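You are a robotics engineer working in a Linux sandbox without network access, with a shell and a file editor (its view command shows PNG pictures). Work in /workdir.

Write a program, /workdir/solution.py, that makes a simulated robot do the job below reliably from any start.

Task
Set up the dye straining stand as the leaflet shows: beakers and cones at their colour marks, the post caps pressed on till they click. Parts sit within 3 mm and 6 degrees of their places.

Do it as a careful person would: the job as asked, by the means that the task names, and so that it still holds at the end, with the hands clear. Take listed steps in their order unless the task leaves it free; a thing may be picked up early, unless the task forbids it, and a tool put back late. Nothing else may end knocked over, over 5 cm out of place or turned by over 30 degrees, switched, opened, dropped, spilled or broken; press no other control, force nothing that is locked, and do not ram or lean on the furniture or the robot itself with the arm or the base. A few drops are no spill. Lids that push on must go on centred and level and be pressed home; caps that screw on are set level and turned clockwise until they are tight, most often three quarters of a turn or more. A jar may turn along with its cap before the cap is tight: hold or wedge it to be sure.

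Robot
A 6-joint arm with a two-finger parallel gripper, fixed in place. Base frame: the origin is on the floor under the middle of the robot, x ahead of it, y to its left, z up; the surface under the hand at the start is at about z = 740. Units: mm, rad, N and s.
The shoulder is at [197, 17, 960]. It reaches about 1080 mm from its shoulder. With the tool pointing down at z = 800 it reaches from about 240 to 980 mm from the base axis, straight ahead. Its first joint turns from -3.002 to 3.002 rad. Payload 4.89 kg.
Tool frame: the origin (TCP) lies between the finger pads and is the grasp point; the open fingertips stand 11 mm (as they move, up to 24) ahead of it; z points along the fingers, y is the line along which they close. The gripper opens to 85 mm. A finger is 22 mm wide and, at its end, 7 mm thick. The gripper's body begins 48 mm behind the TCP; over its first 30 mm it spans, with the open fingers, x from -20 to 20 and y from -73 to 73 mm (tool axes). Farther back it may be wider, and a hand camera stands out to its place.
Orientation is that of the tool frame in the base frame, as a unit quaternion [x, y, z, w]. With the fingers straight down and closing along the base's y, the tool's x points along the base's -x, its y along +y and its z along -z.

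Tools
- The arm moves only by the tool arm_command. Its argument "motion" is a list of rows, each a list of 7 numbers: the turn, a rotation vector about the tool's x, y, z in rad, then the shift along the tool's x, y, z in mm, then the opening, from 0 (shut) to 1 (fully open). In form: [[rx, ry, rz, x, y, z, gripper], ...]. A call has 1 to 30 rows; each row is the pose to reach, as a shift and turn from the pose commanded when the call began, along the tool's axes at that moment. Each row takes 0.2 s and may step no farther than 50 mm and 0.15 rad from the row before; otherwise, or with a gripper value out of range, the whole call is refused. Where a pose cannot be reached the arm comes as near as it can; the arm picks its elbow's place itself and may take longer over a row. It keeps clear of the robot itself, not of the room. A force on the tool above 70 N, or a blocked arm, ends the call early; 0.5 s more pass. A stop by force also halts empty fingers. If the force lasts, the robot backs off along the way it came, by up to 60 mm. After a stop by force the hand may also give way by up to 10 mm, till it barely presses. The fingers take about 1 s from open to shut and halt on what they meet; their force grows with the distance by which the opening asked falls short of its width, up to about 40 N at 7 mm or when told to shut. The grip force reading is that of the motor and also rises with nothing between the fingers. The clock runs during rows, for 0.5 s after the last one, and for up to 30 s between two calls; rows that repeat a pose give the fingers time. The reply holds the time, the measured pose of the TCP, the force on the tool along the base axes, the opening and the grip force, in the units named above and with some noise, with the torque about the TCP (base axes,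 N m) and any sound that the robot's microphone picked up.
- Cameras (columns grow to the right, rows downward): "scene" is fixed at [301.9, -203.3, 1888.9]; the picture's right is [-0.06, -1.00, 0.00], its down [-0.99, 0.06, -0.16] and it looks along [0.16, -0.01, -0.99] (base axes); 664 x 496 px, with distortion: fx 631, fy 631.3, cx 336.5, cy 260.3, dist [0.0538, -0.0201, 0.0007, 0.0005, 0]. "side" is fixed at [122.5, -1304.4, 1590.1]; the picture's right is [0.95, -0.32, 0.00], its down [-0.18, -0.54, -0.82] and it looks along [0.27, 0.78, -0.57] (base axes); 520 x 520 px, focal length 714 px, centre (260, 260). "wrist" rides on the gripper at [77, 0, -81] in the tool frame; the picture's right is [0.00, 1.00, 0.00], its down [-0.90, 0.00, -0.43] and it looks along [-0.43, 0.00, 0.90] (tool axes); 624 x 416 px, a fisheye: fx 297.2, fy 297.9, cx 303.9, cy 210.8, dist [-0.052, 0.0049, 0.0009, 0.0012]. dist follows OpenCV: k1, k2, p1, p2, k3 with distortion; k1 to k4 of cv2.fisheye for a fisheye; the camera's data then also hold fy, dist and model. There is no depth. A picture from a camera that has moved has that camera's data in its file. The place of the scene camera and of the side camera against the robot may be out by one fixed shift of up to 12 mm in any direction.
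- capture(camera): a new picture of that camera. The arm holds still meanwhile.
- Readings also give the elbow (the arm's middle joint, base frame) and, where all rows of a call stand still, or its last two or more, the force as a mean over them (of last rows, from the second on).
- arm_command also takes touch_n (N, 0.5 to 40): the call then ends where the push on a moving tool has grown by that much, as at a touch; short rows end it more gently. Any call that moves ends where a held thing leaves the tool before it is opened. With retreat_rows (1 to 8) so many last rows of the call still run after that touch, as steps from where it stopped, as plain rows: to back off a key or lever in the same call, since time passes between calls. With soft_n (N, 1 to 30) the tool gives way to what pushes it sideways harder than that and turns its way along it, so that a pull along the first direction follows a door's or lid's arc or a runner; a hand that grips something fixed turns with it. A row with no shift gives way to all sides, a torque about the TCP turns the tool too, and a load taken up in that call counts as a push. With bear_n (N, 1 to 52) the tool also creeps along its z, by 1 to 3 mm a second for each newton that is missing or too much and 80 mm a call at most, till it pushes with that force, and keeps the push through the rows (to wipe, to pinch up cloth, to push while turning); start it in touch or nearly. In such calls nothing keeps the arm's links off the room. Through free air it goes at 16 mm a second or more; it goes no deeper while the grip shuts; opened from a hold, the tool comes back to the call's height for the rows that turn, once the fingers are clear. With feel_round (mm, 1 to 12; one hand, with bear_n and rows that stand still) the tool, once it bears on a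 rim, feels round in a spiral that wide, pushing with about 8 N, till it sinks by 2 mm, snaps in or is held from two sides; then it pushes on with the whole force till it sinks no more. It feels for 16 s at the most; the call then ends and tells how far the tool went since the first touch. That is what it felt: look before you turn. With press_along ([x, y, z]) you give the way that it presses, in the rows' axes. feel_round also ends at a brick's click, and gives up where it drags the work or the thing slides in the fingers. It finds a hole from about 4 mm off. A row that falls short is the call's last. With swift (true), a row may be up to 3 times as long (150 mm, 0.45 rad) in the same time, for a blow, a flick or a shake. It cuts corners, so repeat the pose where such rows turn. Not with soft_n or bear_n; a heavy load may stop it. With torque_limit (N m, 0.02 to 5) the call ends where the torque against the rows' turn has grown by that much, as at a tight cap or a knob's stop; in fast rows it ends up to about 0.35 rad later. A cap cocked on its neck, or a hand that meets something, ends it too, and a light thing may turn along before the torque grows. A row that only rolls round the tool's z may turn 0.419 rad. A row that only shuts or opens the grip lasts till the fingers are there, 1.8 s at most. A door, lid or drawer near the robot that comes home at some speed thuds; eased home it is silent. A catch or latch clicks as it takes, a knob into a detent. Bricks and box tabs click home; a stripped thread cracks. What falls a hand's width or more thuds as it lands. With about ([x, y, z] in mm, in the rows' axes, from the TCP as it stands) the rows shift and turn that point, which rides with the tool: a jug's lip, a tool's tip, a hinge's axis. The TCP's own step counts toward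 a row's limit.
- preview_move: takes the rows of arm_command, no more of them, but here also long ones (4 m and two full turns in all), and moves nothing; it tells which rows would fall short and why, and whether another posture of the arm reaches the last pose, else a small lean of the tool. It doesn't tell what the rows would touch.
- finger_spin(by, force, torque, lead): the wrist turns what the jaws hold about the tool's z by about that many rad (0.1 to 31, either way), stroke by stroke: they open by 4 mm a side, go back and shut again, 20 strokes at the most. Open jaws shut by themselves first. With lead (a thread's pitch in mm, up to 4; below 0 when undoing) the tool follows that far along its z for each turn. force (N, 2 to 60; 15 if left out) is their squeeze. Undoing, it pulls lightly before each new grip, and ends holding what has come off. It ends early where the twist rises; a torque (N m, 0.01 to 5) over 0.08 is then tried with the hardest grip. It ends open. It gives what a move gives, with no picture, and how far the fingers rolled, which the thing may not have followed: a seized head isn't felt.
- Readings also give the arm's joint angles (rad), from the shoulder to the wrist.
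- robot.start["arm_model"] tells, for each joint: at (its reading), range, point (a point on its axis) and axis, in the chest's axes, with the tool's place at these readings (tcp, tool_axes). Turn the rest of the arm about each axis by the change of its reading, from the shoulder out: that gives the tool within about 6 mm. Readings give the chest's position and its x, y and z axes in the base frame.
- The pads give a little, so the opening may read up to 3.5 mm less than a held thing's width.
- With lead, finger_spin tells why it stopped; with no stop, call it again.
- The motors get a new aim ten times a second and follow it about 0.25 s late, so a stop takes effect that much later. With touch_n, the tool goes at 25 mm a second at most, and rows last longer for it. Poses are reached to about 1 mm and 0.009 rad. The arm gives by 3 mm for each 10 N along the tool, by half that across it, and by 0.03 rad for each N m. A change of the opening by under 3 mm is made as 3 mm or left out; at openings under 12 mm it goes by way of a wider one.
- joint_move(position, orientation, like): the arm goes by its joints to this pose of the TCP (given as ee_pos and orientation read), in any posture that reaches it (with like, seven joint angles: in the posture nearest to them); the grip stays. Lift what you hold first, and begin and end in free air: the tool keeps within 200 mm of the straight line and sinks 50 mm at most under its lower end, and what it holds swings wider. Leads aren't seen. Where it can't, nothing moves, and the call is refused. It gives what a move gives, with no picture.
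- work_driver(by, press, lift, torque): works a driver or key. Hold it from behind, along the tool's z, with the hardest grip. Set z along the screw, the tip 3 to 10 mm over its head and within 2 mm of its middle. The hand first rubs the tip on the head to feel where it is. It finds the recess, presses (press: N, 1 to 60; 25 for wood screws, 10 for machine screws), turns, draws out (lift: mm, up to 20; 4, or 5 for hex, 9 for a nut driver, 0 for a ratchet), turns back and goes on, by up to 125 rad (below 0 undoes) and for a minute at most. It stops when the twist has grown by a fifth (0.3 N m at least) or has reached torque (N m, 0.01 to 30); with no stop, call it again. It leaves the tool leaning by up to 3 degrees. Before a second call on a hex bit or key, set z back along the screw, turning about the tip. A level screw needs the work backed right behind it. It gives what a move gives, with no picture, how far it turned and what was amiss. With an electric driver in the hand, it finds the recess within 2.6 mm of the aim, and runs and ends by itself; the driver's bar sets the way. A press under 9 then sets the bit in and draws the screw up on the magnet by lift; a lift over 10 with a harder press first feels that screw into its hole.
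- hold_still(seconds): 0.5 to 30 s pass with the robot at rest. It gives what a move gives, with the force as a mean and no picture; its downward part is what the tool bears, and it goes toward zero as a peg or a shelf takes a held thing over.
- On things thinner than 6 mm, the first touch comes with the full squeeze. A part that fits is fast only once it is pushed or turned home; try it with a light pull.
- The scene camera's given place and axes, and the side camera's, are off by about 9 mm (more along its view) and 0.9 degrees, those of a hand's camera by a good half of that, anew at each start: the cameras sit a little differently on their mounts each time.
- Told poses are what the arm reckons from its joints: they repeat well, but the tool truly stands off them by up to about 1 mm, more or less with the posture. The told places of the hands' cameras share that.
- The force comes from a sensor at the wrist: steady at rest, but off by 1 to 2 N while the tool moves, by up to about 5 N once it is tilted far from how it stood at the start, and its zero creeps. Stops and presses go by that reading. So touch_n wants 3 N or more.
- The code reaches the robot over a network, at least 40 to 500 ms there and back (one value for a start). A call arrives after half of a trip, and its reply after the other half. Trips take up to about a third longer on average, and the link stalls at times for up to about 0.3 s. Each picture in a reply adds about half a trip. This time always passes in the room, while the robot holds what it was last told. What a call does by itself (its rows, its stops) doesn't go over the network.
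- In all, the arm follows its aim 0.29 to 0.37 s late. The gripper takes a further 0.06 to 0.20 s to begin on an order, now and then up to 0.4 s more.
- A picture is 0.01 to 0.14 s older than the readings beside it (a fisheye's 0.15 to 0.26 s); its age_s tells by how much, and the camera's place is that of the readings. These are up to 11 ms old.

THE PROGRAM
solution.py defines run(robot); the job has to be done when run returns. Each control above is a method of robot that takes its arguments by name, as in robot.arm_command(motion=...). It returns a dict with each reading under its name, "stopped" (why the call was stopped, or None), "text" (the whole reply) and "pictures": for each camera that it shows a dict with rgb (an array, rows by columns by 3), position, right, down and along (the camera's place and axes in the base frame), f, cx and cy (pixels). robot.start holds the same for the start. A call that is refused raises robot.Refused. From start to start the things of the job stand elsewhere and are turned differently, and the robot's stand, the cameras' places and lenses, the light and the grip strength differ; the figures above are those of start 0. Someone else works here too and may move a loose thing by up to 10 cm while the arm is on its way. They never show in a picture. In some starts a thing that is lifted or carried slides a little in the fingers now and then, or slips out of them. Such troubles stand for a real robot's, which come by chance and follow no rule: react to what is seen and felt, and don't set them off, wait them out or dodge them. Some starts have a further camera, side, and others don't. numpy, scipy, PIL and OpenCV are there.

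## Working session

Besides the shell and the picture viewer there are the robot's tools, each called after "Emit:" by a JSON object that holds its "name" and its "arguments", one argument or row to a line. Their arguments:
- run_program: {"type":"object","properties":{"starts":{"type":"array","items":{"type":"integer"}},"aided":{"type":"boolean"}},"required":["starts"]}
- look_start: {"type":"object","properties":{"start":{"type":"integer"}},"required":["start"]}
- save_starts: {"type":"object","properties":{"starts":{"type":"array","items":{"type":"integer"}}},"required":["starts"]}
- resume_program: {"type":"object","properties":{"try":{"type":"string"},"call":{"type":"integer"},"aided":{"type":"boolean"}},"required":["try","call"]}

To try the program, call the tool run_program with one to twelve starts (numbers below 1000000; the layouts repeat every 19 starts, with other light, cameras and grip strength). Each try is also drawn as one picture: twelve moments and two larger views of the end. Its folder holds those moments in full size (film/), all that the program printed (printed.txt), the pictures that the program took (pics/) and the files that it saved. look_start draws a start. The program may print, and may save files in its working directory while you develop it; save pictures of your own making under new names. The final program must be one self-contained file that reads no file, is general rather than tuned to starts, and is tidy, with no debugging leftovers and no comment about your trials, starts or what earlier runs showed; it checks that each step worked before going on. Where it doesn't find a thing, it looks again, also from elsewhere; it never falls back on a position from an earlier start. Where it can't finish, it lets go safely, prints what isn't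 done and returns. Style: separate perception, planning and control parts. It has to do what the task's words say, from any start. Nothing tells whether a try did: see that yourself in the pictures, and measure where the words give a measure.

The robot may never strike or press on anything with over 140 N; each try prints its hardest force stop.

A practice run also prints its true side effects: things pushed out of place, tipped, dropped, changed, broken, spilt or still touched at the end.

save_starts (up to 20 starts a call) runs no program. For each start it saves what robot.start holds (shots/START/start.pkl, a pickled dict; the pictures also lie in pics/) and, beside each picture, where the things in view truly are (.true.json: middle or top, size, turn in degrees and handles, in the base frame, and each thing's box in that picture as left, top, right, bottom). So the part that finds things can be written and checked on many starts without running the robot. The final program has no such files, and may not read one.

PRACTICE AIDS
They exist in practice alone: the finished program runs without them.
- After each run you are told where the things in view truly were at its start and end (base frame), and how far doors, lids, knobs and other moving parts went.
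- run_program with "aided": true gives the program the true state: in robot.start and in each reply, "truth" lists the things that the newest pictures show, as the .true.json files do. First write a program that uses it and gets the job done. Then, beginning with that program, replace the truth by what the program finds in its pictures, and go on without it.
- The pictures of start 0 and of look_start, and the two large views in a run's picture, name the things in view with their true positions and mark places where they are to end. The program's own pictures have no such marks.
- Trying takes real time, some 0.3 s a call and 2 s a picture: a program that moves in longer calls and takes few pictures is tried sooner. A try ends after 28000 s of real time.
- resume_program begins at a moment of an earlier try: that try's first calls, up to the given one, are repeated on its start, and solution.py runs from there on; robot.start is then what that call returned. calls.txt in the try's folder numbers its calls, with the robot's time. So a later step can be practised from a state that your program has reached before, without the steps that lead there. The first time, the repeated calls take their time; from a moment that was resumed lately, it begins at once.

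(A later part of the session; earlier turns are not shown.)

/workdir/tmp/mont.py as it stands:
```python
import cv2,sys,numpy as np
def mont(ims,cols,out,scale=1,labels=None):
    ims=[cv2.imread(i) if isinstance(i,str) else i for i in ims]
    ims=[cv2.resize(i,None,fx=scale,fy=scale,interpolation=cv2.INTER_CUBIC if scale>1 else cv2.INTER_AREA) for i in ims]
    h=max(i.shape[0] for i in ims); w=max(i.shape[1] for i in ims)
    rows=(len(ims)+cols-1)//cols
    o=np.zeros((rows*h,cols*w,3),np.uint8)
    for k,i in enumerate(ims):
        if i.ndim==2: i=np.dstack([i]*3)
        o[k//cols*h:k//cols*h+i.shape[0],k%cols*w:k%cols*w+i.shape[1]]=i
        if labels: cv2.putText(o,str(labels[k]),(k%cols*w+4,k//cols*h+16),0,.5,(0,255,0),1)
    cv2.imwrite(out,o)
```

```bash
cd /workdir; cat src/f_scene.py
```

```text
# ======================================================================================
# Perception: what stands where
# ======================================================================================

SURE, LIKELY, GONE = 0.7, 0.52, 0.3     # shares of a body's edges that show in the pictures
GUESSED, SEEN, STUDIED = range(3)       # how well a loose part's pose is known
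PLAY = 0.4                              # of a part in its seat, at the least
IN_SEAT = (2.0, 2.5, 3.5)               # the largest misfit of a seated part
LEAFLET_HALF = 330.0                    # half the width of the room that the leaflet takes behind the mat


def by_support(sighting):
    return sighting.support


def convincing(sighting):
    return sighting.count >= 25 and sighting.support >= (0.76 if sighting.body.shape.flat else LIKELY)


def find_base(view, level):
    """The base in one view, on a surface at about that level."""
    for rise in (0, -30, 30, -60, 60):
        for body in proposals(BASE, ways_to_rest(BASE)[0], [view], level + rise)[:2]:
            sighting = fit(body, [view])
            if sighting.count > 150 and sighting.support > SURE:
                return sighting.body
    return None


def steadiness(held, view, earlier, others):
    """Of the held part's edges that would tell of a slide, the share that shows just where it did earlier."""
    trace = Trace(held, view, others)
    if len(trace.place) < 4:
        return 1.0
    _, across, _, offset, weight = trace.match(held.pose, 3)
    trace.view, trace.eye = earlier, earlier.camera[:3, 3]
    *_, offset_then, weight_then = trace.match(earlier.tool @ inverse(view.tool) @ held.pose, 3)
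    telling = (1 - (across @ view.tool[:3, 1]) ** 2) ** 2 * weight_then
    stayed = (np.abs(offset - offset_then) < 0.8) & (weight > 0.1)
    return (telling @ stayed + 0.5) / (telling.sum() + 0.5)


def fit_held(held, view, others, squash, earlier):
    """Where the held part is. It may have slid along the pads or swung between them.

    Squash is the share of its width that the grip leaves to it. Earlier is the last view in this grip, if any.
    """
    axes, tip = view.tool[:3, :3], fingertip(view.opening)
    pivot = apply(view.tool, (tip - 6) * Z)
    seen = held.at(view.tool @ np.diag([1, squash, 1, 1]) @ inverse(view.tool) @ held.pose)

    def slid(body, reaches, ahead=0.0, deeper=0.0, swing=0.0):
        step = np.concatenate([axes @ (ahead, 0, deeper), np.radians(swing) * axes[:, 1]])
        return fit(body.at(nudged(body.pose, step, pivot)), [view], others, (3, 0.3, 2), (1, 3, 0.4), reaches, axes)

    def merit(sighting):
        return sighting.support - 0.002 * sum(apart(sighting.body.pose, seen.pose))

    best = fit(seen, [view], others, (2, 0.3, 0.02), (0.3, 0.02, 0.3), (5, 3, 2), axes)
    if steadiness(seen, view, earlier, others) < 0.4 if earlier else best.support < 0.4:
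        skin = apply(inverse(view.tool), seen.skin)
        overlap = tip - skin[np.abs(skin[:, 0]) < PAD_HALF_WIDTH, 2].min(initial=tip)
        starts = product((0, 6, -6), np.arange(-10, min(overlap, 36), 5), (0, 8, -8))
        rough = sorted((slid(seen, (8, 4), *start) for start in starts), key=merit)[-3:] + [best]
        loose = max((slid(start.body, (5, 3, 2), ahead) for start in rough for ahead in (0, 1.5, -1.5)), key=merit)
        best = loose if merit(loose) > (best.support - 0.02 if earlier else SURE - 0.05) else best
    return Sighting(held.at(best.body.pose @ inverse(seen.pose) @ held.pose), best.support, best.count)


class Scene:
    """The bodies on the table by name, and which of them are seated in the stand."""

    def __init__(self, base):
        self.bodies = {"base": base}
        self.seated = {}
        self.grades = {}
        self.level = base.pose[2, 3]
        self.table = self.level - MAT_HEIGHT
        self.mat = None

    @property
    def base(self):
        return self.bodies["base"]

    def others(self, *names):
        return [body for name, body in self.bodies.items() if name not in names]

    def loose(self, shape=None):
        return [name for name, body in self.bodies.items()
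                if name not in (*self.seated, "base", "rack") and shape in (None, body.shape)]

    def ground(self, points, margin=0.0):
        """The height of the mat or the table under each point."""
        if self.mat is None:
            return np.full(np.shape(points)[:-1], self.level)
        on_mat = (np.abs(apply(inverse(self.mat.pose), points)[..., :2]) < MAT_HALF + margin).all(axis=-1)
        return np.where(on_mat, self.level, self.table)

    def find_mat(self, views):
        rests = [shift(z=-MAT_HEIGHT) @ turn(Z, yaw) for yaw in range(180)]
        options = proposals(MAT, rests, views[:1], self.level, near=self.base.middle, reach=150)[:3]
        fits = [fit(body, views, self.others(), (20, 20, 0.01), (0.01, 0.01, 10)) for body in options]
        best = max(fits, key=by_support, default=None)
        if best and best.support > 0.4:
            self.mat = best.body

    def infer_rack(self):
        """The rack stands under the cones that hang in it."""
        cones = np.array([body.pose[:3, 3] for body in self.others()
                          if body.shape in CONES.values() and angle(body.axis, Z) < 10])
        if len(cones) == 3:
            along = np.linalg.svd(cones[:, :2] - cones[:, :2].mean(axis=0))[2][0]
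            self.bodies["rack"] = Body(RACK, shift(*cones.mean(axis=0)[:2], self.level) @ turn(Z, heading(along)))

    def in_work_area(self, place):
        """Whether a place is on the mat or near it, and not where the leaflet stands."""
        if self.mat is None:
            return True
        along, behind = self.behind_mat(place)
        return -2 * MAT_HALF[1] - 110 < behind < (40 if along < LEAFLET_HALF else 150) and along < MAT_HALF[0] + 150

    def behind_mat(self, points):
        """How far points lie from the mat's middle along its length, and how far behind its far edge."""
        local = apply(inverse(self.mat.pose), points)
        return np.abs(local[..., 0]), local[..., 1] * np.sign(self.mat.pose[0, 1]) - MAT_HALF[1]

    @staticmethod
    def gap(body, others):
        near = [other for other in others if other.near(body.middle, body.shape.radius + 5)]
        return min([other.distance(body.skin).min() for other in near], default=np.inf)

    def possible(self, body, others):
        """Whether a body could be there: borne by something and inside nothing."""
        gap = self.gap(body, others)
        steady = np.abs(np.subtract(body.shape.tilts, angle(body.axis, Z))).min() < 25
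        borne = body.bottom > self.table - 5 and (gap < 5 or steady and body.bottom < self.level + 10)
        distinct = all(np.linalg.norm(body.middle - other.middle) > 9 for other in others)
        return borne and distinct and gap > -4 and self.in_work_area(body.middle)

    def at_rest(self, body, eye):
        """The body turned to the nearest way to rest, and moved along the line of sight onto the ground."""
        tilt = min(body.shape.tilts, key=lambda option: abs(option - angle(body.axis, Z)))
        axis = (turn(Z, heading(body.axis)) @ turn(Y, tilt))[:3, 2]
        body = body.at(nudged(body.pose, np.append(0 * Z, rotation_vector(aligning(body.axis, axis))), body.middle))
        sight = body.middle - eye
        rise = self.ground(body.middle) + body.shape.hanging * (tilt == 0) - body.bottom
        return body.at(pose(sight * rise / sight[2]) @ body.pose)

    def measure(self, body, views, others, thorough=False):
        """Fits a loose part. It rests plainly on the ground, unless it shows otherwise and has something to lean on."""
        views, shape = nearest_views(body, views), body.shape

        def fit_at_rest(start):
            start = self.at_rest(start, views[0].camera[:3, 3])
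            return fit(start, views, others, (5, 5, 0.1), (0.03, 0.03, 10), (7, 4, 2, 2))

        free = fit(body, views, others, (8, 8, 4), (5, 5, 10))
        if free.support < SURE:
            free = max(free, fit(free.body, views, others, (8, 8, 4), (9, 9, 10)), key=by_support)
        if thorough:
            free = self.shake(free, views, others)
        rested = fit_at_rest(free.body)
        if shape.ambiguous and free.support > GONE:
            poses = resting(shape, 0, 1) + resting(shape, 180, 1) + resting(shape, shape.lying, 12)
            starts = [Body(shape, pose(free.body.middle - apply(at, shape.middle)) @ at) for at in poses]
            rival = max(map(fit_at_rest, starts), key=by_support)
            rested = rival if rival.support > rested.support + 0.04 else rested
        propped = np.ptp(self.ground(free.body.skin)) > 0 or self.gap(free.body, others) < 4 or self.mat is None
        alike = angle(rested.body.axis, free.body.axis) < (2 if shape.flat else 6)
        margin = 0.2 if not propped else 0.08 if alike else 0.03
        return free if free.support > rested.support + margin else rested

    def shake(self, best, views, others):
        """Fits again from poses all round the best so far, since edges also hold a shifted or reversed shape."""
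        def merit(sighting):
            return sighting.support - 0.2 * (not self.possible(sighting.body, others))

        for _ in range(4):
            body, before = best.body, merit(best)
            along = body.pose[:3, 0] if body.shape.flat else body.axis
            across = unit(np.cross(along, Z + 0.01 * X))
            ways = [(along * distance, 0 * Z) for distance in (-16, -8, 8, 16)]
            ways += [(unit(views[0].camera[:3, 3] - body.middle) * distance, 0 * Z) for distance in (-14, 14)]
            ways += [(0 * Z, axis * swing) for axis in (along, across, np.cross(along, across))
                     for swing in (-0.5, -0.22, 0.22, 0.5)]
            ways += [(along * distance, np.cross(along, across) * np.pi) for distance in (-20, 0, 20)]
            starts = [body.at(nudged(body.pose, np.concatenate(way), body.middle)) for way in ways]
            best = max([best] + [fit(start, views, others, (9, 9, 9), (12, 12, 12)) for start in starts], key=merit)
            if merit(best) < before + 0.01:
                break
        return best

    def credible(self, sighting, views, others):
        """Whether the body can be there, and shows by edges of its own."""
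        body, views = sighting.body, nearest_views(sighting.body, views)
        if not (convincing(sighting) and self.possible(body, others)):
            return False
        if max(share_in_view(body, view, others) for view in views) < (0.4 if body.shape.flat else 0.6):
            return False
        near = [other for other in others if other.near(body.middle, body.shape.radius + 60)]
        own = [without_edges(view, near) for view in views]
        return fit(body, own, others, (0.1,) * 3, (0.1,) * 3, (2,)).support > LIKELY

    def search(self, shape, views, others, near=None, thorough=False):
        """The best sighting of a body of that shape that is none of the others.

        A thorough search also looks on the stand, and for a body that leans on something.
        """
        found, likely = [], []
        levels = [self.level] + [self.level + DECK + rise for rise in (0, SLAB, 107) if thorough]
        for level, rests in product(levels, ways_to_rest(shape)):
            options = proposals(shape, rests, views, level, others if level == self.level else (), near)
            options = [body for body in options if self.in_work_area(body.middle)][:5]
            sightings = sorted((self.measure(body, views, others) for body in options), key=by_support, reverse=True)
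            if best := next((sighting for sighting in sightings if self.credible(sighting, views, others)), None):
                if best.support > SURE or angle(best.body.axis, Z) < 5:
                    return best
                likely.append(best)
            found += [sighting for sighting in sightings if self.gap(sighting.body, others) > -8]
        for sighting in sorted(found, key=by_support, reverse=True)[:4 * thorough]:
            sighting = self.measure(sighting.body, views, others, thorough)
            if self.credible(sighting, views, others):
                likely.append(sighting)
        return max(likely, key=by_support, default=None)

    def add_parts(self, steps, views, thorough=False):
        """Searches the views for the parts not yet known. Returns the shapes still missing."""
        missing = []
        for shape in (BRIDGE, PLATE, *CONES.values(), SIEVE, POST, *BEAKERS.values(), PESTLE, CAP):
            wanted = sum(step.shape is shape for step in steps)
            while sum(body.shape is shape for body in self.others()) < wanted:
                sighting = self.search(shape, views, self.others(), thorough=thorough)
                if sighting is None:
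                    missing.append(shape)
                    break
                self.add(sighting.body, SEEN)
            if "rack" not in self.bodies:
                self.infer_rack()
        return missing

    def add(self, body, grade):
        name = next(name for k in range(99) if (name := f"loose {body.shape.name} {k}") not in self.bodies)
        self.bodies[name], self.grades[name] = body, grade
        return name

    def add_fallen(self, body):
        """Adds a part that has slipped out of the fingers, where it would land if it fell straight."""
        while body.bottom > self.level + 1 and self.gap(body, self.others()) > -1:
            body = body.at(shift(z=-2) @ body.pose)
        self.add(body, GUESSED)

    def in_doubt(self, name):
        """Whether a loose part wants a look from several sides: one view only tells of one that stands plainly."""
        body = self.bodies[name]
        plain = angle(body.axis, Z) < 1 and body.bottom < self.level + body.shape.hanging + 1.5
        return self.grades[name] < (SEEN if plain and not body.shape.ambiguous else STUDIED)

    def on_stand(self, name):
        skin = apply(inverse(self.base.pose), self.bodies[name].skin)
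        return (np.abs(skin[:, :2]) < BASE_HALF).all(axis=1).any()

    def urgency(self, name):
        """Sorts like parts: any that lies on the stand first, then the upright ones, the nearest first."""
        body = self.bodies[name]
        return not self.on_stand(name), angle(body.axis, Z) > 30, np.linalg.norm(body.middle - self.base.middle)

    def locate(self, name, views, thorough=False):
        """Measures a loose part again, wherever it has got to nearby. Tells whether it was found."""
        body, others = self.bodies[name], self.others(name)
        best = self.measure(body, views, others, thorough)
        if not self.credible(best, views, others):
            best = self.search(body.shape, views, others, body.middle, thorough)
        if best:
            self.bodies[name], self.grades[name] = best.body, SEEN
        return best is not None

    def study(self, name, views):
        """Measures a part that has been found from views of several sides. Tells whether they agree on it."""
        best = self.measure(self.bodies[name], views, self.others(name), thorough=True)
        if best.support > LIKELY:
            self.bodies[name], self.grades[name] = best.body, STUDIED
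        return best.support > LIKELY

    def stayed(self, name, view):
        """Whether the view shows a studied part just where it was."""
        sighting = fit(self.bodies[name], [view], self.others(name), (1, 1, 0.5), (0.5, 0.5, 0.5), (3, 2))
        near = np.linalg.norm(sighting.body.middle - self.bodies[name].middle) < 2.5
        return self.grades[name] == STUDIED and near and sighting.support > 0.4

    def review(self, view, held=(), spared=None):
        """Follows the loose parts that the view shows to have left their places."""
        for name in self.loose():
            body = self.bodies[name]
            if name != spared and np.linalg.norm(body.middle[:2] - view.tool[:2, 3]) < 230 + body.shape.radius:
                others = self.others(name) + list(held)
                sighting = fit(body, [view], others, (1.5, 1.5, 0.5), (0.3, 0.3, 1), (3, 2))
                if sighting.count > 30 and sighting.support < (LIKELY if body.shape.flat else GONE):
                    found = self.search(body.shape, [view], others, body.middle)
                    if found:
                        self.bodies[name], self.grades[name] = found.body, SEEN

    def fit_stand(self, views, held=()):
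        """Measures the base again and takes the seated parts along. Tells whether it was seen in place."""
        others = self.others("base") + list(held)
        sighting = fit(self.base, views, others, (2, 2, 0.3), (0.03, 0.03, 1), (5, 3, 2))
        if sighting.count > 60 and sighting.support < LIKELY:
            options = [body for body in proposals(self.base.shape, ways_to_rest(BASE)[0], views[-1:], self.level,
                                                  near=self.base.middle)[:3]]
            fits = [fit(body, views[-1:], held, (9, 9, 0.3), (0.03, 0.03, 5)) for body in options]
            sighting = max(fits + [sighting], key=by_support)
        if sighting.support < 0.45:
            return sighting.count <= 60
        change = sighting.body.pose @ inverse(self.base.pose)
        for name in ("base", *self.seated):
            self.bodies[name] = self.bodies[name].at(change @ self.bodies[name].pose)
        return True

    def fit_seated(self, name, views, held=()):
        """Measures where a seated part stands within its play."""
        sighting = fit(self.bodies[name], views, self.others(name) + list(held),
                       (0.25, 0.25, 0.05), (0.02, 0.02, 0.3), (3, 2))
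        if sighting.support > 0.45:
            self.bodies[name] = sighting.body

    def seat(self, step):
        """Where the part belongs: where its holders stand, but back towards the plan as far as its play allows."""
        planned = self.base.pose @ step.seat
        if step.holders == ("base",):
            return planned
        offsets = []
        for name in step.holders:
            meant = self.base.pose @ self.seated[name].seat
            change = like_pose(self.bodies[name], meant) @ inverse(meant)
            point = planned[:3, 3] if self.bodies[name].shape.flat else meant[:3, 3]
            offsets.append(apply(change, point) - point)
        offset = np.mean(offsets, axis=0)
        offset -= unit(offset) * min(np.linalg.norm(offset), PLAY)
        swing = (offsets[-1] - offsets[0]) @ planned[:3, 1] / (2 * POST_REACH)
        return pose(offset) @ planned @ turn(Z, np.degrees(swing))

    def sits(self, name, step, views):
        """Whether the views show the part in its seat. Its pose is corrected either way."""
        others = self.others(name)
        body = Body(step.shape, like_pose(Body(step.shape, self.seat(step)), self.bodies[name].pose))
        swing = step.shape.radius / 20
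        tight = fit(body, views, others, (0.6, 0.6, 0.4), (0.15, 0.15, 0.5), (3, 2, 2))
        free = fit(body, views, others, (3, 3, 3), (swing, swing, 3))
        near = np.less(np.abs(misfit(free.body, body.pose)), IN_SEAT).all()
        seated = max(tight.support, free.support) > 0.45 and (near or tight.support > free.support - 0.04)
        self.bodies[name] = body if seated else free.body
        return seated

    def lying_in(self, step):
        """The loose part, if any, that has come to lie in the step's seat."""
        for name in self.loose(step.shape):
            if np.less(np.abs(misfit(self.bodies[name], self.seat(step))), IN_SEAT).all():
                return name
        return None

    def has_left(self, name, views):
        """Whether the views should show a seated part, and don't."""
        sighting = fit(self.bodies[name], views, self.others(name), (1, 1, 1), (0.5, 0.5, 1), (3, 2))
        covered = any(name in step.holders and step.shape is SIEVE for step in self.seated.values())
        return not covered and sighting.count > 40 and sighting.support < 0.2

    def count_in(self, name, step, views):
        """Makes a loose part one of the stand's."""
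        body = self.bodies.pop(name)
        self.bodies[step.name] = body.at(like_pose(body.at(self.seat(step)), body.pose))
        self.seated[step.name] = step
        for _ in range(2):
            self.fit_seated(step.name, views)


def like_pose(body, target):
    """Of the poses in which the body looks the same, the one turned most like the target."""
    seen = inverse(body.pose) @ target
    spin = np.degrees(np.arctan2(seen[1, 0] - seen[0, 1], seen[0, 0] + seen[1, 1]))
    if body.shape.symmetry:
        spin = np.round(spin * body.shape.symmetry / 360) * 360 / body.shape.symmetry
    return body.pose @ turn(Z, spin)


def misfit(body, seat):
    """How far a body is from a seat: sideways and upward in mm, and its turn in degrees."""
    offset = apply(inverse(seat), body.middle) - body.shape.middle
    return np.hypot(*offset[:2]), offset[2], apart(like_pose(body, seat), seat)[1]
```

```bash
cd /workdir; cat src/d_measure.py src/h_arm.py; cat tmp/devtail.py
```

```text
# ======================================================================================
# Perception: cameras and the fitting of shapes to pictures
# ======================================================================================

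NOMINAL_TILT = np.degrees(np.arcsin(0.43))
NOMINAL_MOUNT = shift(77, 0, -81) @ turn(Y, -NOMINAL_TILT) @ turn(Z, 90)


@dataclass(eq=False)
class Body:
    """A shape at a pose."""
    shape: Shape
    pose: np.ndarray

    @property
    def middle(self):
        return apply(self.pose, self.shape.middle)

    @property
    def axis(self):
        return self.pose[:3, 2]

    @property
    def skin(self):
        return apply(self.pose, self.shape.skin)

    @property
    def bottom(self):
        return self.skin[:, 2].min()

    @property
    def top(self):
        return self.skin[:, 2].max()

    def distance(self, points):
        return self.shape.distance(apply(inverse(self.pose), points))

    def near(self, place, reach):
        return np.linalg.norm(self.middle - place) < self.shape.radius + reach

    def at(self, new_pose):
        return Body(self.shape, new_pose)


class View:
    """One picture of the hand camera, with the pose that the tool had."""

    def __init__(self, picture, mount, opening):
        told = pose(picture["position"], np.column_stack([picture[k] for k in ("right", "down", "along")]))
        told[:3, :3] = Rotation.from_matrix(told[:3, :3]).as_matrix()
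        self.tool = told @ inverse(NOMINAL_MOUNT)
        self.opening = opening
        self.focal = np.array([picture["f"], picture.get("fy", picture["f"])], float)
        self.centre = np.array([picture["cx"], picture["cy"]], float)
        self.bend = np.array(picture.get("dist", np.zeros(4)), float)
        self.fisheye = picture.get("model") == "fisheye"
        self.rgb = np.ascontiguousarray(picture["rgb"])
        self.image = cv2.GaussianBlur(self.rgb.astype(np.float32), (0, 0), 0.7)
        self.lit = self.lit_part()
        self.set_mount(mount)

    def set_mount(self, mount):
        self.mount = mount
        self.free = self.lit & ~self.hand_part()

    @property
    def camera(self):
        return self.tool @ self.mount

    def lit_part(self):
        """The picture less its border and the black corners outside the lens' circle."""
        height, width = self.rgb.shape[:2]
        rows, columns = np.mgrid[:height, :width]
        reach = np.hypot(columns - self.centre[0], rows - self.centre[1])
        bright = cv2.blur(self.rgb.max(axis=2), (3, 3)) > 35
        lit = reach < np.percentile(reach[bright], 99.7) - 3 if bright.any() else bright
        lit[:3], lit[-3:], lit[:, :3], lit[:, -3:] = False, False, False, False
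        return lit

    def hand_part(self):
        mask = np.zeros(self.rgb.shape[:2], np.uint8)
        for middle, half in finger_boxes(self.opening) + [PALM]:
            pixels = self.project(apply(self.tool, middle + (half + 1.2) * BOX_OUTLINE))
            cv2.fillConvexPoly(mask, cv2.convexHull(np.round(pixels).astype(np.int32)), 1)
        return mask > 0

    def project(self, points):
        local = apply(inverse(self.camera), points)
        across = np.maximum(np.hypot(local[..., 0], local[..., 1]), 1e-9)
        theta = np.minimum(np.arctan2(across, local[..., 2]), 1.5)
        k = self.bend
        if self.fisheye:
            t2 = theta ** 2
            radius = theta * (1 + t2 * (k[0] + t2 * (k[1] + t2 * (k[2] + t2 * k[3]))))
        else:
            radius = np.tan(theta)
            radius = radius * (1 + k[0] * radius ** 2 + k[1] * np.minimum(radius, 1) ** 4)
        return local[..., :2] * (radius / across)[..., None] * self.focal + self.centre

    def shows(self, pixels):
        height, width = self.free.shape
        return self.free[np.clip(pixels[..., 1], 0, height - 1).astype(int),
                         np.clip(pixels[..., 0], 0, width - 1).astype(int)]


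def sample(image, pixels, method=cv2.INTER_LINEAR):
    pixels = pixels.astype(np.float32)
    return cv2.remap(image, pixels[..., 0], pixels[..., 1], method, borderMode=cv2.BORDER_REPLICATE)


def hidden(points, eye, body, margin):
    """Which of the points the body hides from the eye, were it thicker by the margin."""
    into = inverse(body.pose)
    points, eye = apply(into, points), apply(into, eye)
    ways, lengths = unit(eye - points), np.linalg.norm(eye - points, axis=1)
    offset = body.shape.middle - points
    nearest = dot(offset, ways)
    inside = (body.shape.radius + max(margin, 0)) ** 2 - dot(offset, offset) + nearest ** 2
    chord = np.sqrt(np.maximum(inside, 0))
    gone, end = np.maximum(nearest - chord, 1.0), np.minimum(nearest + chord, lengths)
    out = np.zeros(len(points), bool)
    live = np.flatnonzero(gone < end)
    while len(live):
        gap = body.shape.distance(points[live] + gone[live, None] * ways[live]) - margin
        out[live[gap < 0]] = True
        gone[live] += np.maximum(gap, 1.5)
        live = live[(gap >= 0) & (gone[live] < end[live])]
    return out


def fixed_edges(shape, eye, up):
    place, tangent, normal1, normal2, way1, way2, cue, kind = shape.samples.transpose(1, 0, 2)
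    kind, sight = kind[:, 0], unit(eye - place)
    facing1, facing2 = dot(normal1, sight), dot(normal2, sight)
    crease = (facing1 > 0.12) & (facing2 > 0.12) & (kind == EDGE)
    rise1, rise2 = normal1 @ up, normal2 @ up
    first = np.where(crease, rise1 > rise2, facing1 >= facing2)
    way = np.where(first[:, None], way1, way2)
    lit = (np.where(first, rise1, rise2) > 0.6) & (kind == EDGE)
    brim = (np.maximum(rise1, rise2) > 0.8) & (np.abs(rise1 - rise2) > 0.3)
    grazing = np.where(kind == PAINT, np.clip(np.linalg.norm(eye) / 1400, 0.1, 0.2), 0.2)
    keep = np.where(crease, brim, np.maximum(facing1, facing2) > grazing)
    keep &= lit | (kind != EDGE) | (shape.wall is not None)
    keep |= kind == RIDGE
    cue = np.where((crease | (kind == RIDGE))[:, None], LIGHT, cue)
    shade = np.where(crease, -shape.shadowed, np.where(lit, shape.top, shape.wall or 0) * (kind == EDGE))
    return [f[keep] for f in (place, tangent, way, cue, shade, kind, crease)]


def limb_edges(shape, eye):
    x, y, radius, z, outward, upward = shape.limbs[:, :6].T
    across = np.hypot(eye[0] - x, eye[1] - y)
    cosine = (radius + (eye[2] - z) * outward / np.maximum(upward, 1e-6)) / np.maximum(across, 1e-6)
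    keep = np.flatnonzero((np.abs(cosine) < 0.9) & (across > 0.3 * np.abs(eye[2] - z)))
    spread = np.arccos(cosine[keep])
    keep, spread = np.tile(keep, 2), np.concatenate([spread, -spread])
    bearing = np.arctan2(eye[1] - y, eye[0] - x)[keep] + spread
    out = np.stack([np.cos(bearing), np.sin(bearing), 0 * bearing], axis=1)
    place = np.stack([x, y, z], axis=1)[keep] + radius[keep, None] * out
    tangent = outward[keep, None] * out + upward[keep, None] * Z
    none = np.zeros(len(keep))
    return place, tangent, -out, shape.limbs[keep, 6:], none + (shape.wall or 0), none, none > 0


class Outline:
    """The edges of a body that face an eye, in the body's own frame."""

    def __init__(self, body, eye):
        into = inverse(body.pose)
        own_eye, up = apply(into, eye), into[:3, :3] @ Z
        shape = body.shape.tumbled if body.shape.tumbled and up[2] < 0.7 else body.shape
        pairs = zip(fixed_edges(shape, own_eye, up), limb_edges(shape, own_eye))
        self.body, self.eye = Body(shape, body.pose), eye
        self.place, self.tangent, self.way, self.cue, self.shade, self.kind, self.crease = map(np.concatenate, pairs)

    def keep(self, which):
        for name in ("place", "tangent", "way", "cue", "shade", "kind", "crease"):
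            setattr(self, name, getattr(self, name)[which])

    def thin(self, most):
        self.keep(np.linspace(0, len(self.place) - 1, min(len(self.place), most)).astype(int))

    def drop_hidden(self, others=()):
        blockers = [] if self.body.shape.translucent else [(self.body, -0.45)]
        for other, margin in blockers + [(other, 1.2) for other in others]:
            self.keep(~hidden(apply(self.body.pose, self.place), self.eye, other, margin))

    def placed(self, at):
        """The samples' places at a pose, and the ways across them, square to the line of sight."""
        place = apply(at, self.place)
        across = unit(np.cross(self.tangent @ at[:3, :3].T, place - self.eye))
        return place, across * np.where(dot(across, self.way @ at[:3, :3].T) < 0, -1, 1)[:, None]


class Trace(Outline):
    """The part of an outline that one view shows."""

    def __init__(self, body, view, others=(), most=400):
        super().__init__(body, view.camera[:3, 3])
        self.view = view
        self.keep(view.shows(view.project(apply(body.pose, self.place))))
        self.thin(most)
        self.drop_hidden(others)

    def responses(self, at, reach):
        """How strongly each edge shows at half-pixel steps across its expected place."""
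        view = self.view
        place, across = self.placed(at)
        scale = view.focal[0] / np.linalg.norm(place - self.eye, axis=1)
        pixel = view.project(place)
        step = view.project(place + across / scale[:, None]) - pixel
        offsets = np.arange(-reach - 2.5, reach + 2.6, 0.5)
        pixels = pixel[:, None] + offsets[:, None] * step[:, None]
        colours = sample(view.image, pixels, cv2.INTER_CUBIC)
        cue, light = np.einsum("nkc,nc->nk", colours, self.cue), colours @ LIGHT
        response = cue[:, 6:-2] - cue[:, 2:-6]
        response = np.maximum(response, self.shade[:, None] * (light[:, 6:-2] - light[:, 2:-6]))
        ridge = self.kind == RIDGE
        response[ridge] = (light[:, 4:-4] - np.maximum(light[:, :-8], light[:, 8:]) / 2
                           - (light[:, :-8] + light[:, 8:]) / 4)[ridge] * 2
        response /= 0.12 * light.mean(axis=1, keepdims=True) + 5
        return place, across, scale, offsets[4:-4], response * view.shows(pixels[:, 4:-4])

    def match(self, at, reach):
        """For each sample: place, way across, pixels per mm, offset of the edge found, and its weight."""
        place, across, scale, offsets, response = self.responses(at, reach)
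        inner = response[:, 1:-1]
        peak = (inner >= response[:, :-2]) & (inner > response[:, 2:])
        merit = peak * np.sqrt(np.maximum(inner, 0)) / (1 + (offsets[1:-1] / reach) ** 2)
        rows, best = np.arange(len(place)), merit.argmax(axis=1) + 1
        before, top, after = (response[rows, best + k] for k in (-1, 0, 1))
        offset = offsets[best] + 0.25 * np.clip((after - before) / np.maximum(2 * top - before - after, 1e-6), -1, 1)
        return place, across, scale, offset, np.clip((top - 0.25) / 0.5, 0, 1) * (merit.max(axis=1) > 0)


def share_in_view(body, view, others):
    """How much of the body's outline lies in the picture with nothing in front of it."""
    whole = Outline(body, view.camera[:3, 3])
    whole.drop_hidden()
    return len(Trace(body, view, others, most=2000).place) / max(len(whole.place), 1)


def without_edges(view, bodies):
    """The view with the edges of those bodies blanked, so that they can't pass for another's."""
    mask = np.zeros(view.free.shape, np.uint8)
    for body in bodies:
        trace = Trace(body, view, [other for other in bodies if other is not body], most=2000)
        for sign in (-1, 1):
            ends = np.stack([trace.place, trace.place + sign * SPACING / 2 * trace.tangent], axis=1)
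            cv2.polylines(mask, np.round(view.project(apply(body.pose, ends))).astype(np.int32), False, 1, 2)
    view = copy(view)
    view.free = view.free & (mask == 0)
    return view


def lever(place, across, scale, about):
    """How far each edge moves in the picture for a shift and a turn about a point."""
    return np.hstack([across, np.cross(place - about, across)]) * scale[:, None]


def trust(offset, weight, reach):
    return weight / (1 + (offset / (0.3 * reach)) ** 2) ** 2


@dataclass
class Sighting:
    """A fitted body, the share of its visible edges that were found, and their number."""
    body: Body
    support: float
    count: int


def fit(body, views, others=(), shifts=(20, 20, 20), turns=(20, 20, 20), reaches=(7, 4, 2, 2), axes=np.eye(3)):
    """Moves the body till its edges lie on those of the pictures.

    Shifts (mm) and turns (degrees) say how far it may be off along the given axes.
    """
    frame = np.kron(np.eye(2), axes)
    prior = frame @ np.diag(1 / np.concatenate([shifts, np.radians(turns)]) ** 2) @ frame.T
    moved = np.zeros(6)
    for reach in reaches:
        traces = [Trace(body, view, others) for view in views]
        for _ in range(2):
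            normal, pull, hits, count = prior.copy(), -prior @ moved, 0.0, 0
            for trace in traces:
                if len(trace.place) < 4:
                    continue
                place, across, scale, offset, weight = trace.match(body.pose, reach)
                rows, trusted = lever(place, across, scale, body.middle), trust(offset, weight, max(reach, 3))
                normal += rows.T @ (rows * trusted[:, None])
                pull += rows.T @ (trusted * offset)
                hits, count = hits + np.sum(weight / (1 + offset ** 4)), count + len(offset)
            step = np.linalg.solve(normal, pull)
            moved += step
            body = body.at(nudged(body.pose, step, body.middle))
    return Sighting(body, hits / (count + 5), count)


def calibrate(base, views):
    """Finds the camera's true seat on the hand, together with the base's pose."""
    mount = views[0].mount
    prior = np.diag(np.concatenate([np.full(6, 1e-3), np.full(3, 0.1), np.full(3, 1e3)]))
    for reach in (14, 10, 7, 5, 3, 2, 2):
        traces = [Trace(base, view) for view in views]
        for _ in range(2):
            normal, pull = prior.copy(), np.zeros(12)
            for view, trace in zip(views, traces):
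                if len(trace.place) < 4:
                    continue
                place, across, scale, offset, weight = trace.match(base.pose, reach)
                own = lever(place, across, scale, view.camera[:3, 3]) @ np.kron(np.eye(2), view.tool[:3, :3])
                rows = np.hstack([lever(place, across, scale, base.middle), -own])
                trusted = trust(offset, weight, max(reach, 3))
                normal += rows.T @ (rows * trusted[:, None])
                pull += rows.T @ (trusted * offset)
            step = np.linalg.solve(normal, pull)
            base = base.at(nudged(base.pose, step[:6], base.middle))
            mount = nudged(mount, step[6:], mount[:3, 3])
            for view in views:
                view.set_mount(mount)
    return mount, base



# ======================================================================================
# Control: the arm
# ======================================================================================

GIVE = 0.36     # mm for each newton along the tool


class Arm:
    """Moves the tool to poses in the base frame and keeps the last readings."""

    def __init__(self, robot):
        self.robot, self.reading = robot, robot.start
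        self.mount = NOMINAL_MOUNT
        self.bias = np.zeros(3)
        self.aim = self.measured
        self.grip = min(self.opening, FULL_OPENING)
        self.clicked = False    # whether a click has been heard since this was last cleared

    @property
    def measured(self):
        axes = Rotation.from_quat(self.reading["orientation"]).as_matrix()
        return pose(np.array(self.reading["ee_pos"]) + self.bias, axes)

    @property
    def opening(self):
        return self.reading["opening"]

    @property
    def force(self):
        return np.array(self.reading["force"])

    @property
    def joints(self):
        return np.array(self.reading["joint angles"])

    def rows_to(self, targets, step):
        rows, last = [], self.aim
        for target in targets:
            distance, turning = apart(last, target)
            count = int(max(distance / step, turning / 7.5)) + 1
            rows += [between(last, target, (k + 1) / count) for k in range(count)]
            last = target
        return rows

    def motion(self, poses):
        """The poses as the robot's rows. A turn that passes half a circle goes on growing."""
        rows, turned = [], np.zeros(3)
        for change in inverse(self.aim) @ np.array(poses):
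            short = rotation_vector(change)
            turned = min(short, short - 2 * np.pi * unit(short), key=lambda way: np.linalg.norm(way - turned))
            rows.append([*map(float, turned), *map(float, change[:3, 3]), self.grip / FULL_OPENING])
        return rows

    def could_follow(self, poses):
        return "fall short" not in self.robot.preview_move(motion=self.motion(poses[-30:]))["text"]

    def send(self, poses, **options):
        self.reading = self.robot.arm_command(motion=self.motion(poses), **options)
        self.clicked |= any(sound in self.reading["text"] for sound in ("snap", "click"))
        distance, turning = apart(self.measured, poses[-1])
        arrived = not self.reading["stopped"] and distance < 5 and turning < 2
        self.aim = poses[-1] if arrived else self.measured
        return arrived

    def move(self, *targets, step=42.0, **options):
        """Goes through the poses in straight lines. Tells whether it got to the last one."""
        rows = self.rows_to(targets, step)
        return all(self.send(rows[k:k + 30], **options) for k in range(0, len(rows), 30))

    def set_grip(self, opening):
        self.grip = float(np.clip(opening, 0, FULL_OPENING))
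        self.send([self.aim])

    def bear(self, force, poses, **options):
        """Pushes straight down with that force through the poses, then eases off where it got to."""
        self.send(poses, bear_n=force, press_along=[float(v) for v in -self.aim[2, :3]], **options)
        reached = self.measured
        self.aim = shift(z=-GIVE * max(self.force[2], 0)) @ reached
        self.move(reached, step=3)

    def look(self):
        """A picture from the hand at rest. The camera's told place is the finest reading of the tool's pose."""
        time.sleep(0.35)
        view = View(self.robot.capture(camera="wrist")["pictures"]["wrist"], self.mount, self.opening)
        self.bias = view.tool[:3, 3] - self.reading["ee_pos"]
        self.aim = view.tool
        return view


# ---- development logging ----
import pickle, traceback, functools, os
np.set_printoptions(precision=2, suppress=True, linewidth=190)
class _D: views=[]; truth=None; calls=0; log=None; job=None; n=0; t0=time.time()
def dprint(*a):
    if _D.log is None: _D.log=open('dev.txt','w',buffering=1)
    print(*a,file=_D.log)
def _p(at): return '(%.1f %.1f %.1f | yaw %.1f tilt %.1f)'%(*at[:3,3],heading(at[:3,0]),angle(at[:3,2],Z))
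def _wrap(cls,name,after=None,before=None):
    f=getattr(cls,name)
    @functools.wraps(f)
    def g(*a,**k):
        b=before(*a,**k) if before else None
        r=f(*a,**k)
        if after: after(r,b,*a,**k)
        return r
    setattr(cls,name,g)
def _look(v,b,arm):
    j=_D.job; _D.n+=1; _D.views=_D.views[-1:]+[v]
    os.makedirs('v',exist_ok=True)
    d=dict(truth=_D.truth,rgb=cv2.imencode('.png',v.rgb)[1],tool=v.tool,mount=v.mount,opening=v.opening,focal=v.focal,centre=v.centre,bend=v.bend,
           bodies={n:(x.shape.name,x.pose) for n,x in j.scene.bodies.items()} if j.scene else {},held=(j.held.shape.name,j.held.pose) if j.held else None,mat=j.scene.mat.pose if j.scene and j.scene.mat else None)
    pickle.dump(d,open('v/%03d.pkl'%_D.n,'wb'))
    dprint('   look',_D.n,'t=%.0f'%arm.reading['time'],'aim-view',(b[:3,3]-v.tool[:3,3]),'%.2f'%apart(b,v.tool)[1])
_wrap(Arm,'look',_look,lambda arm:arm.aim.copy())
def _send(r,b,arm,poses,**o):
    txt=[l for l in arm.reading['text'].split('\n') if l.split(':')[0] not in ('time','ee_pos','orientation','force','moment','opening','grasp_force','joint angles','elbow',"joints allow a turn about the tool's z of",'chest position','chest axes')]
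    txt=[l for l in txt if not l.startswith('mean force')]
    js=[j for j in map(_D.job.kinematics.reach,poses[::2]+poses[-1:]) if j is not None]
    if js and min(j[1] for j in js)<-.22: txt.append('SHOULDER %.2f'%min(j[1] for j in js))
    if o or not r or txt:
        dprint('   send',len(poses),{k:v for k,v in o.items() if k!='press_along'},'ok' if r else 'NOT','short',poses[-1][:3,3]-arm.measured[:3,3],'F',arm.force,'op',arm.opening,' '.join(txt).replace('the force on the tool changed by as much as was asked; the commanded pose now lies on the row\'s line, as far along as the tool got','TOUCH')[:260])
_wrap(Arm,'send',_send)
def _step(j,s):
    _D.drop=None
    dprint('STEP',s.name,'t=%.0f real=%.0f call=%d'%(j.arm.reading['time'],time.time()-_D.t0,_D.calls))
    pickle.dump(dict(bodies={n:(x.shape.name,x.pose) for n,x in j.scene.bodies.items()},seated=list(j.scene.seated),mat=j.scene.mat.pose,level=j.scene.level,mount=j.arm.mount,aim=j.arm.aim,bias=j.arm.bias,grip=j.arm.grip,reading={k:v for k,v in j.arm.reading.items() if k!='truth'},model=_D.model),open('state%d.pkl'%_D.calls,'wb'))
_wrap(Job,'attempt',before=_step)
def _insp(r,b,j):
    dprint('  inspect',[(n,round(s.support,2),s.count) for n in j.scene.seated for s in [fit(j.scene.bodies[n],_D.views[-2:],j.scene.others(n),(1,1,1),(.5,.5,1),(3,2))]])
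_wrap(Job,'inspect',_insp)
class _Robot:
    def __init__(s,r): s.r=r; s.start=dict(r.start); s.Refused=r.Refused
    def __getattr__(s,n):
        def f(**k):
            if time.time()-_D.t0>2900: raise SystemExit('practice time is up')
            _D.calls+=1; r=getattr(s.r,n)(**k)
            if n=='capture' and r.get('truth'):
                t=r['truth']; _D.truth=t['things'] if isinstance(t,dict) else t
            return r
        return f
def _resume(j,d):
    S={s.name:s for s in [RACK,make_base([CUES[c] for c in COLOURS]),POST,PLATE,BRIDGE,SIEVE,CAP,PESTLE,*BEAKERS.values(),*CONES.values()]}
    B={n:Body(S[s],p) for n,(s,p) in d['bodies'].items()}
    j.scene=sc=Scene(B['base']); sc.bodies=B; sc.mat=Body(MAT,d['mat']); sc.level=d['level']; sc.table=sc.level-MAT_HEIGHT
    sc.seated={s.name:s for st in j.stages for s in st if s.name in d['seated']}
    j.planner=Planner(j.kinematics,sc,j.allowed)
    for k in ('mount','aim','bias','grip','reading'): setattr(j.arm,k,d[k])
    sc.grades={n:SEEN for n in B}; sv=j.survey; j.find_stand=lambda:'resumed'; j.survey=lambda o=None:None if isinstance(o,str) else sv(o)
_wrap(Job,'choose',lambda r,b,j,s:r and dprint('  plan',r[0],'final' if r[2] else 'REGRIP',_p(r[1].start),'lean %.0f/%.0f yaw %.0f/%.0f open %.0f'%(lean(r[1].start@r[1].grip),lean(r[1].goal@r[1].grip),heading(-(r[1].start@r[1].grip)[:3,0]),heading(-(r[1].goal@r[1].grip)[:3,0]),r[1].opening)))
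_wrap(Planner,'stroke',lambda r,b,p,n:dprint('  STROKE',n,r and (_p(r[0]),r[1][:3,3]-r[0][:3,3])))
_wrap(Scene,'locate',lambda r,b,s,n,v,*a,**k:dprint('  locate',n,r,_p(s.bodies[n].pose),'moved',s.bodies[n].middle-b,'sup %.2f'%fit(s.bodies[n],v,s.others(n),(.01,)*3,(.01,)*3,(2,)).support),lambda s,n,v,*a,**k:s.bodies[n].middle)
def _tr(b):
    if not _D.truth: return ''
    t=min(_D.truth,key=lambda t:np.linalg.norm(t['centre']-b.middle)); return 'TRUE %s err %s tilt %s'%(t['name'],b.middle-t['centre'],t['tilt'])
_wrap(Scene,'study',lambda r,b,s,n,v:dprint('  study',n,r,_p(s.bodies[n].pose),'moved',s.bodies[n].middle-b,'sup %.2f'%fit(s.bodies[n],v,s.others(n),(.01,)*3,(.01,)*3,(2,)).support,_tr(s.bodies[n])),lambda s,n,v:s.bodies[n].middle)
_wrap(Scene,'stayed',lambda r,b,s,n,v:s.grades[n]==STUDIED and dprint('  stayed',r,'sup %.2f'%fit(s.bodies[n],[v],s.others(n),(1,1,.5),(.5,)*3,(3,2)).support))
def _rev(r,b,s,*a,**k):
    for n,x in b.items():
        if x is not s.bodies[n]: dprint('  REVIEW moved',n,s.bodies[n].middle-x.middle)
_wrap(Scene,'review',_rev,lambda s,*a,**k:dict(s.bodies))
_wrap(Scene,'add_parts',lambda r,b,s,*a,**k:dprint('  parts missing',[x.name for x in r],'mat',s.mat is not None,[(n,round(angle(x.axis,Z))) for n,x in s.bodies.items() if angle(x.axis,Z)>1]))
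_wrap(Scene,'fit_stand',lambda r,b,s,*a:dprint('    stand',r,s.base.pose[:3,3]-b[:3,3],'%.2f'%apart(b,s.base.pose)[1]),lambda s,*a:s.base.pose)
_wrap(Scene,'fit_seated',lambda r,b,s,n,*a:dprint('    seated',n,s.bodies[n].pose[:3,3]-b[:3,3],'rel',apply(inverse(s.base.pose@s.seated[n].seat),s.bodies[n].pose[:3,3])),lambda s,n,*a:s.bodies[n].pose)
_wrap(Job,'grasp',lambda r,b,j,*a:dprint('  grasped op',j.arm.opening,'of',HOLDS[j.held.shape].width,'gf',j.arm.reading['grasp_force']))
_fit_held=fit_held
def fit_held(held,view,others,*a):
    r=_fit_held(held,view,others,*a); R=view.tool[:3,:3]
    dprint('    held sup %.2f n %d'%(r.support,r.count),'d',R.T@(r.body.middle-held.middle),'rot',np.degrees(R.T@rotation_vector(r.body.pose@inverse(held.pose))),'' if a[1] else 'FRESH')
    if _D.truth:
        t=min(_D.truth,key=lambda t:np.linalg.norm(t['centre']-r.body.middle))
        dprint('    TRUE',t['name'],'in tool',apply(inverse(view.tool),t['centre']),'err',R.T@(r.body.middle-t['centre']),'tilt',t['tilt'],'est %.1f'%angle(r.body.axis,Z))
    return r
_steadiness=steadiness
def steadiness(*a):
    r=_steadiness(*a)
    if r<.6: dprint('    STEADINESS %.2f'%r)
    return r
_D.drop=None; _D.rng=None; _D.dropped=set()
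def _carry(j,step,goal):
    cfg=_cfg(j)
    if step.name not in _D.dropped and _D.rng.random()<cfg.get(step.shape.name.split()[-1],0):
        far=np.linalg.norm((j.arm.aim-goal)[:2,3])
        _D.drop=4 if _D.rng.random()<.1 else 6+int(_D.rng.random()*(far/20+4))
    _D.dropped.add(step.name)
def _cfg(j):
    _D.rng=_D.rng or np.random.default_rng(int(abs(j.scene.base.pose[:3,3].sum())*1e4)%2**31)
    return eval(open('/workdir/drops.txt').read()) if os.path.exists('/workdir/drops.txt') else {}
_choose=Job.choose; _D.flipped=set()
def _flip(j,step):
    r=_choose(j,step); kind=step.shape.name.split()[-1]; cfg=_cfg(j)
    if r and kind not in _D.flipped and _D.rng.random()<cfg.get('flip '+kind,0):
        name=r[0]; body,others=j.scene.bodies[name],j.scene.others(name); j.planner.arm_costs={}
        for spot in j.planner.free_spots(others):
            if p:=j.planner.transfer(body,others,j.planner.placings(step.shape,120,spot,others),(58,80)):
                dprint('INDUCED flip',_p(p.goal)); _D.flipped.add(kind); _D.dropped.add(step.name); return name,p,False
    return r
Job.choose=_flip
def _carried(*a): _D.drop=None
_wrap(Job,'carry',_carried,_carry)
_send0=Arm.send
def _dsend(arm,poses,**o):
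    if _D.drop is None: return _send0(arm,poses,**o)
    if _D.drop>=len(poses): _D.drop-=len(poses); return _send0(arm,poses,**o)
    k,_D.drop=_D.drop,None; poses=poses[:k+2]; poses=poses+[poses[-1]]*2; m=arm.motion(poses)
    for row in m[k:]: row[6]=(arm.opening+12)/85
    arm.reading=arm.robot.arm_command(motion=m[:30]); arm.aim=arm.measured
    dprint('INDUCED drop at',arm.aim[:3,3],'heard' in arm.reading['text']); return False
Arm.send=_dsend
_misfit=misfit
def misfit(body,seat):
    r=_misfit(body,seat); dprint('    misfit',np.array(r)); return r
_run=run
def run(robot):
    init=Job.__init__
    robot=_Robot(robot); state=None
    if robot.start.get('time',0)>1 or 'arm_model' not in robot.start or 'time' not in robot.start:
        state=pickle.load(open(open('/workdir/resume.txt').read().strip(),'rb')); robot.start.update(state['model']); robot.start.update(state['reading'])
    _D.model={k:robot.start[k] for k in ('arm_model','chest position','chest axes')}
    def patched(self,robot):
        init(self,robot); _D.job=self
        if state: _resume(self,state)
    Job.__init__=patched
    ex=Setback.__init__
    def sb(self,*a): dprint('SETBACK',*a); ex(self,*a)
    Setback.__init__=sb
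    try: _run(robot)
    except Exception: dprint(traceback.format_exc()); raise
    finally: dprint('TRUTH',[(t['name'],t['foot_top_z']) for t in _D.truth or []]); dprint('END real=%.0f'%(time.time()-_D.t0),time.strftime('%X',time.gmtime(_D.t0)))
```

```bash
cd /workdir/tmp; python3 -c "
from mont import mont
import cv2
ks=[89,91,96,103,105,110,115,118,122,132,139,146,153,160,200,205]
ims=[cv2.imread('/workdir/runs/029_start116/pics/%03d_wrist.png'%k)[120:416,130:480] for k in ks]
mont(ims,4,'a.png',1.1,ks)
"
```

```text
(no output)
```

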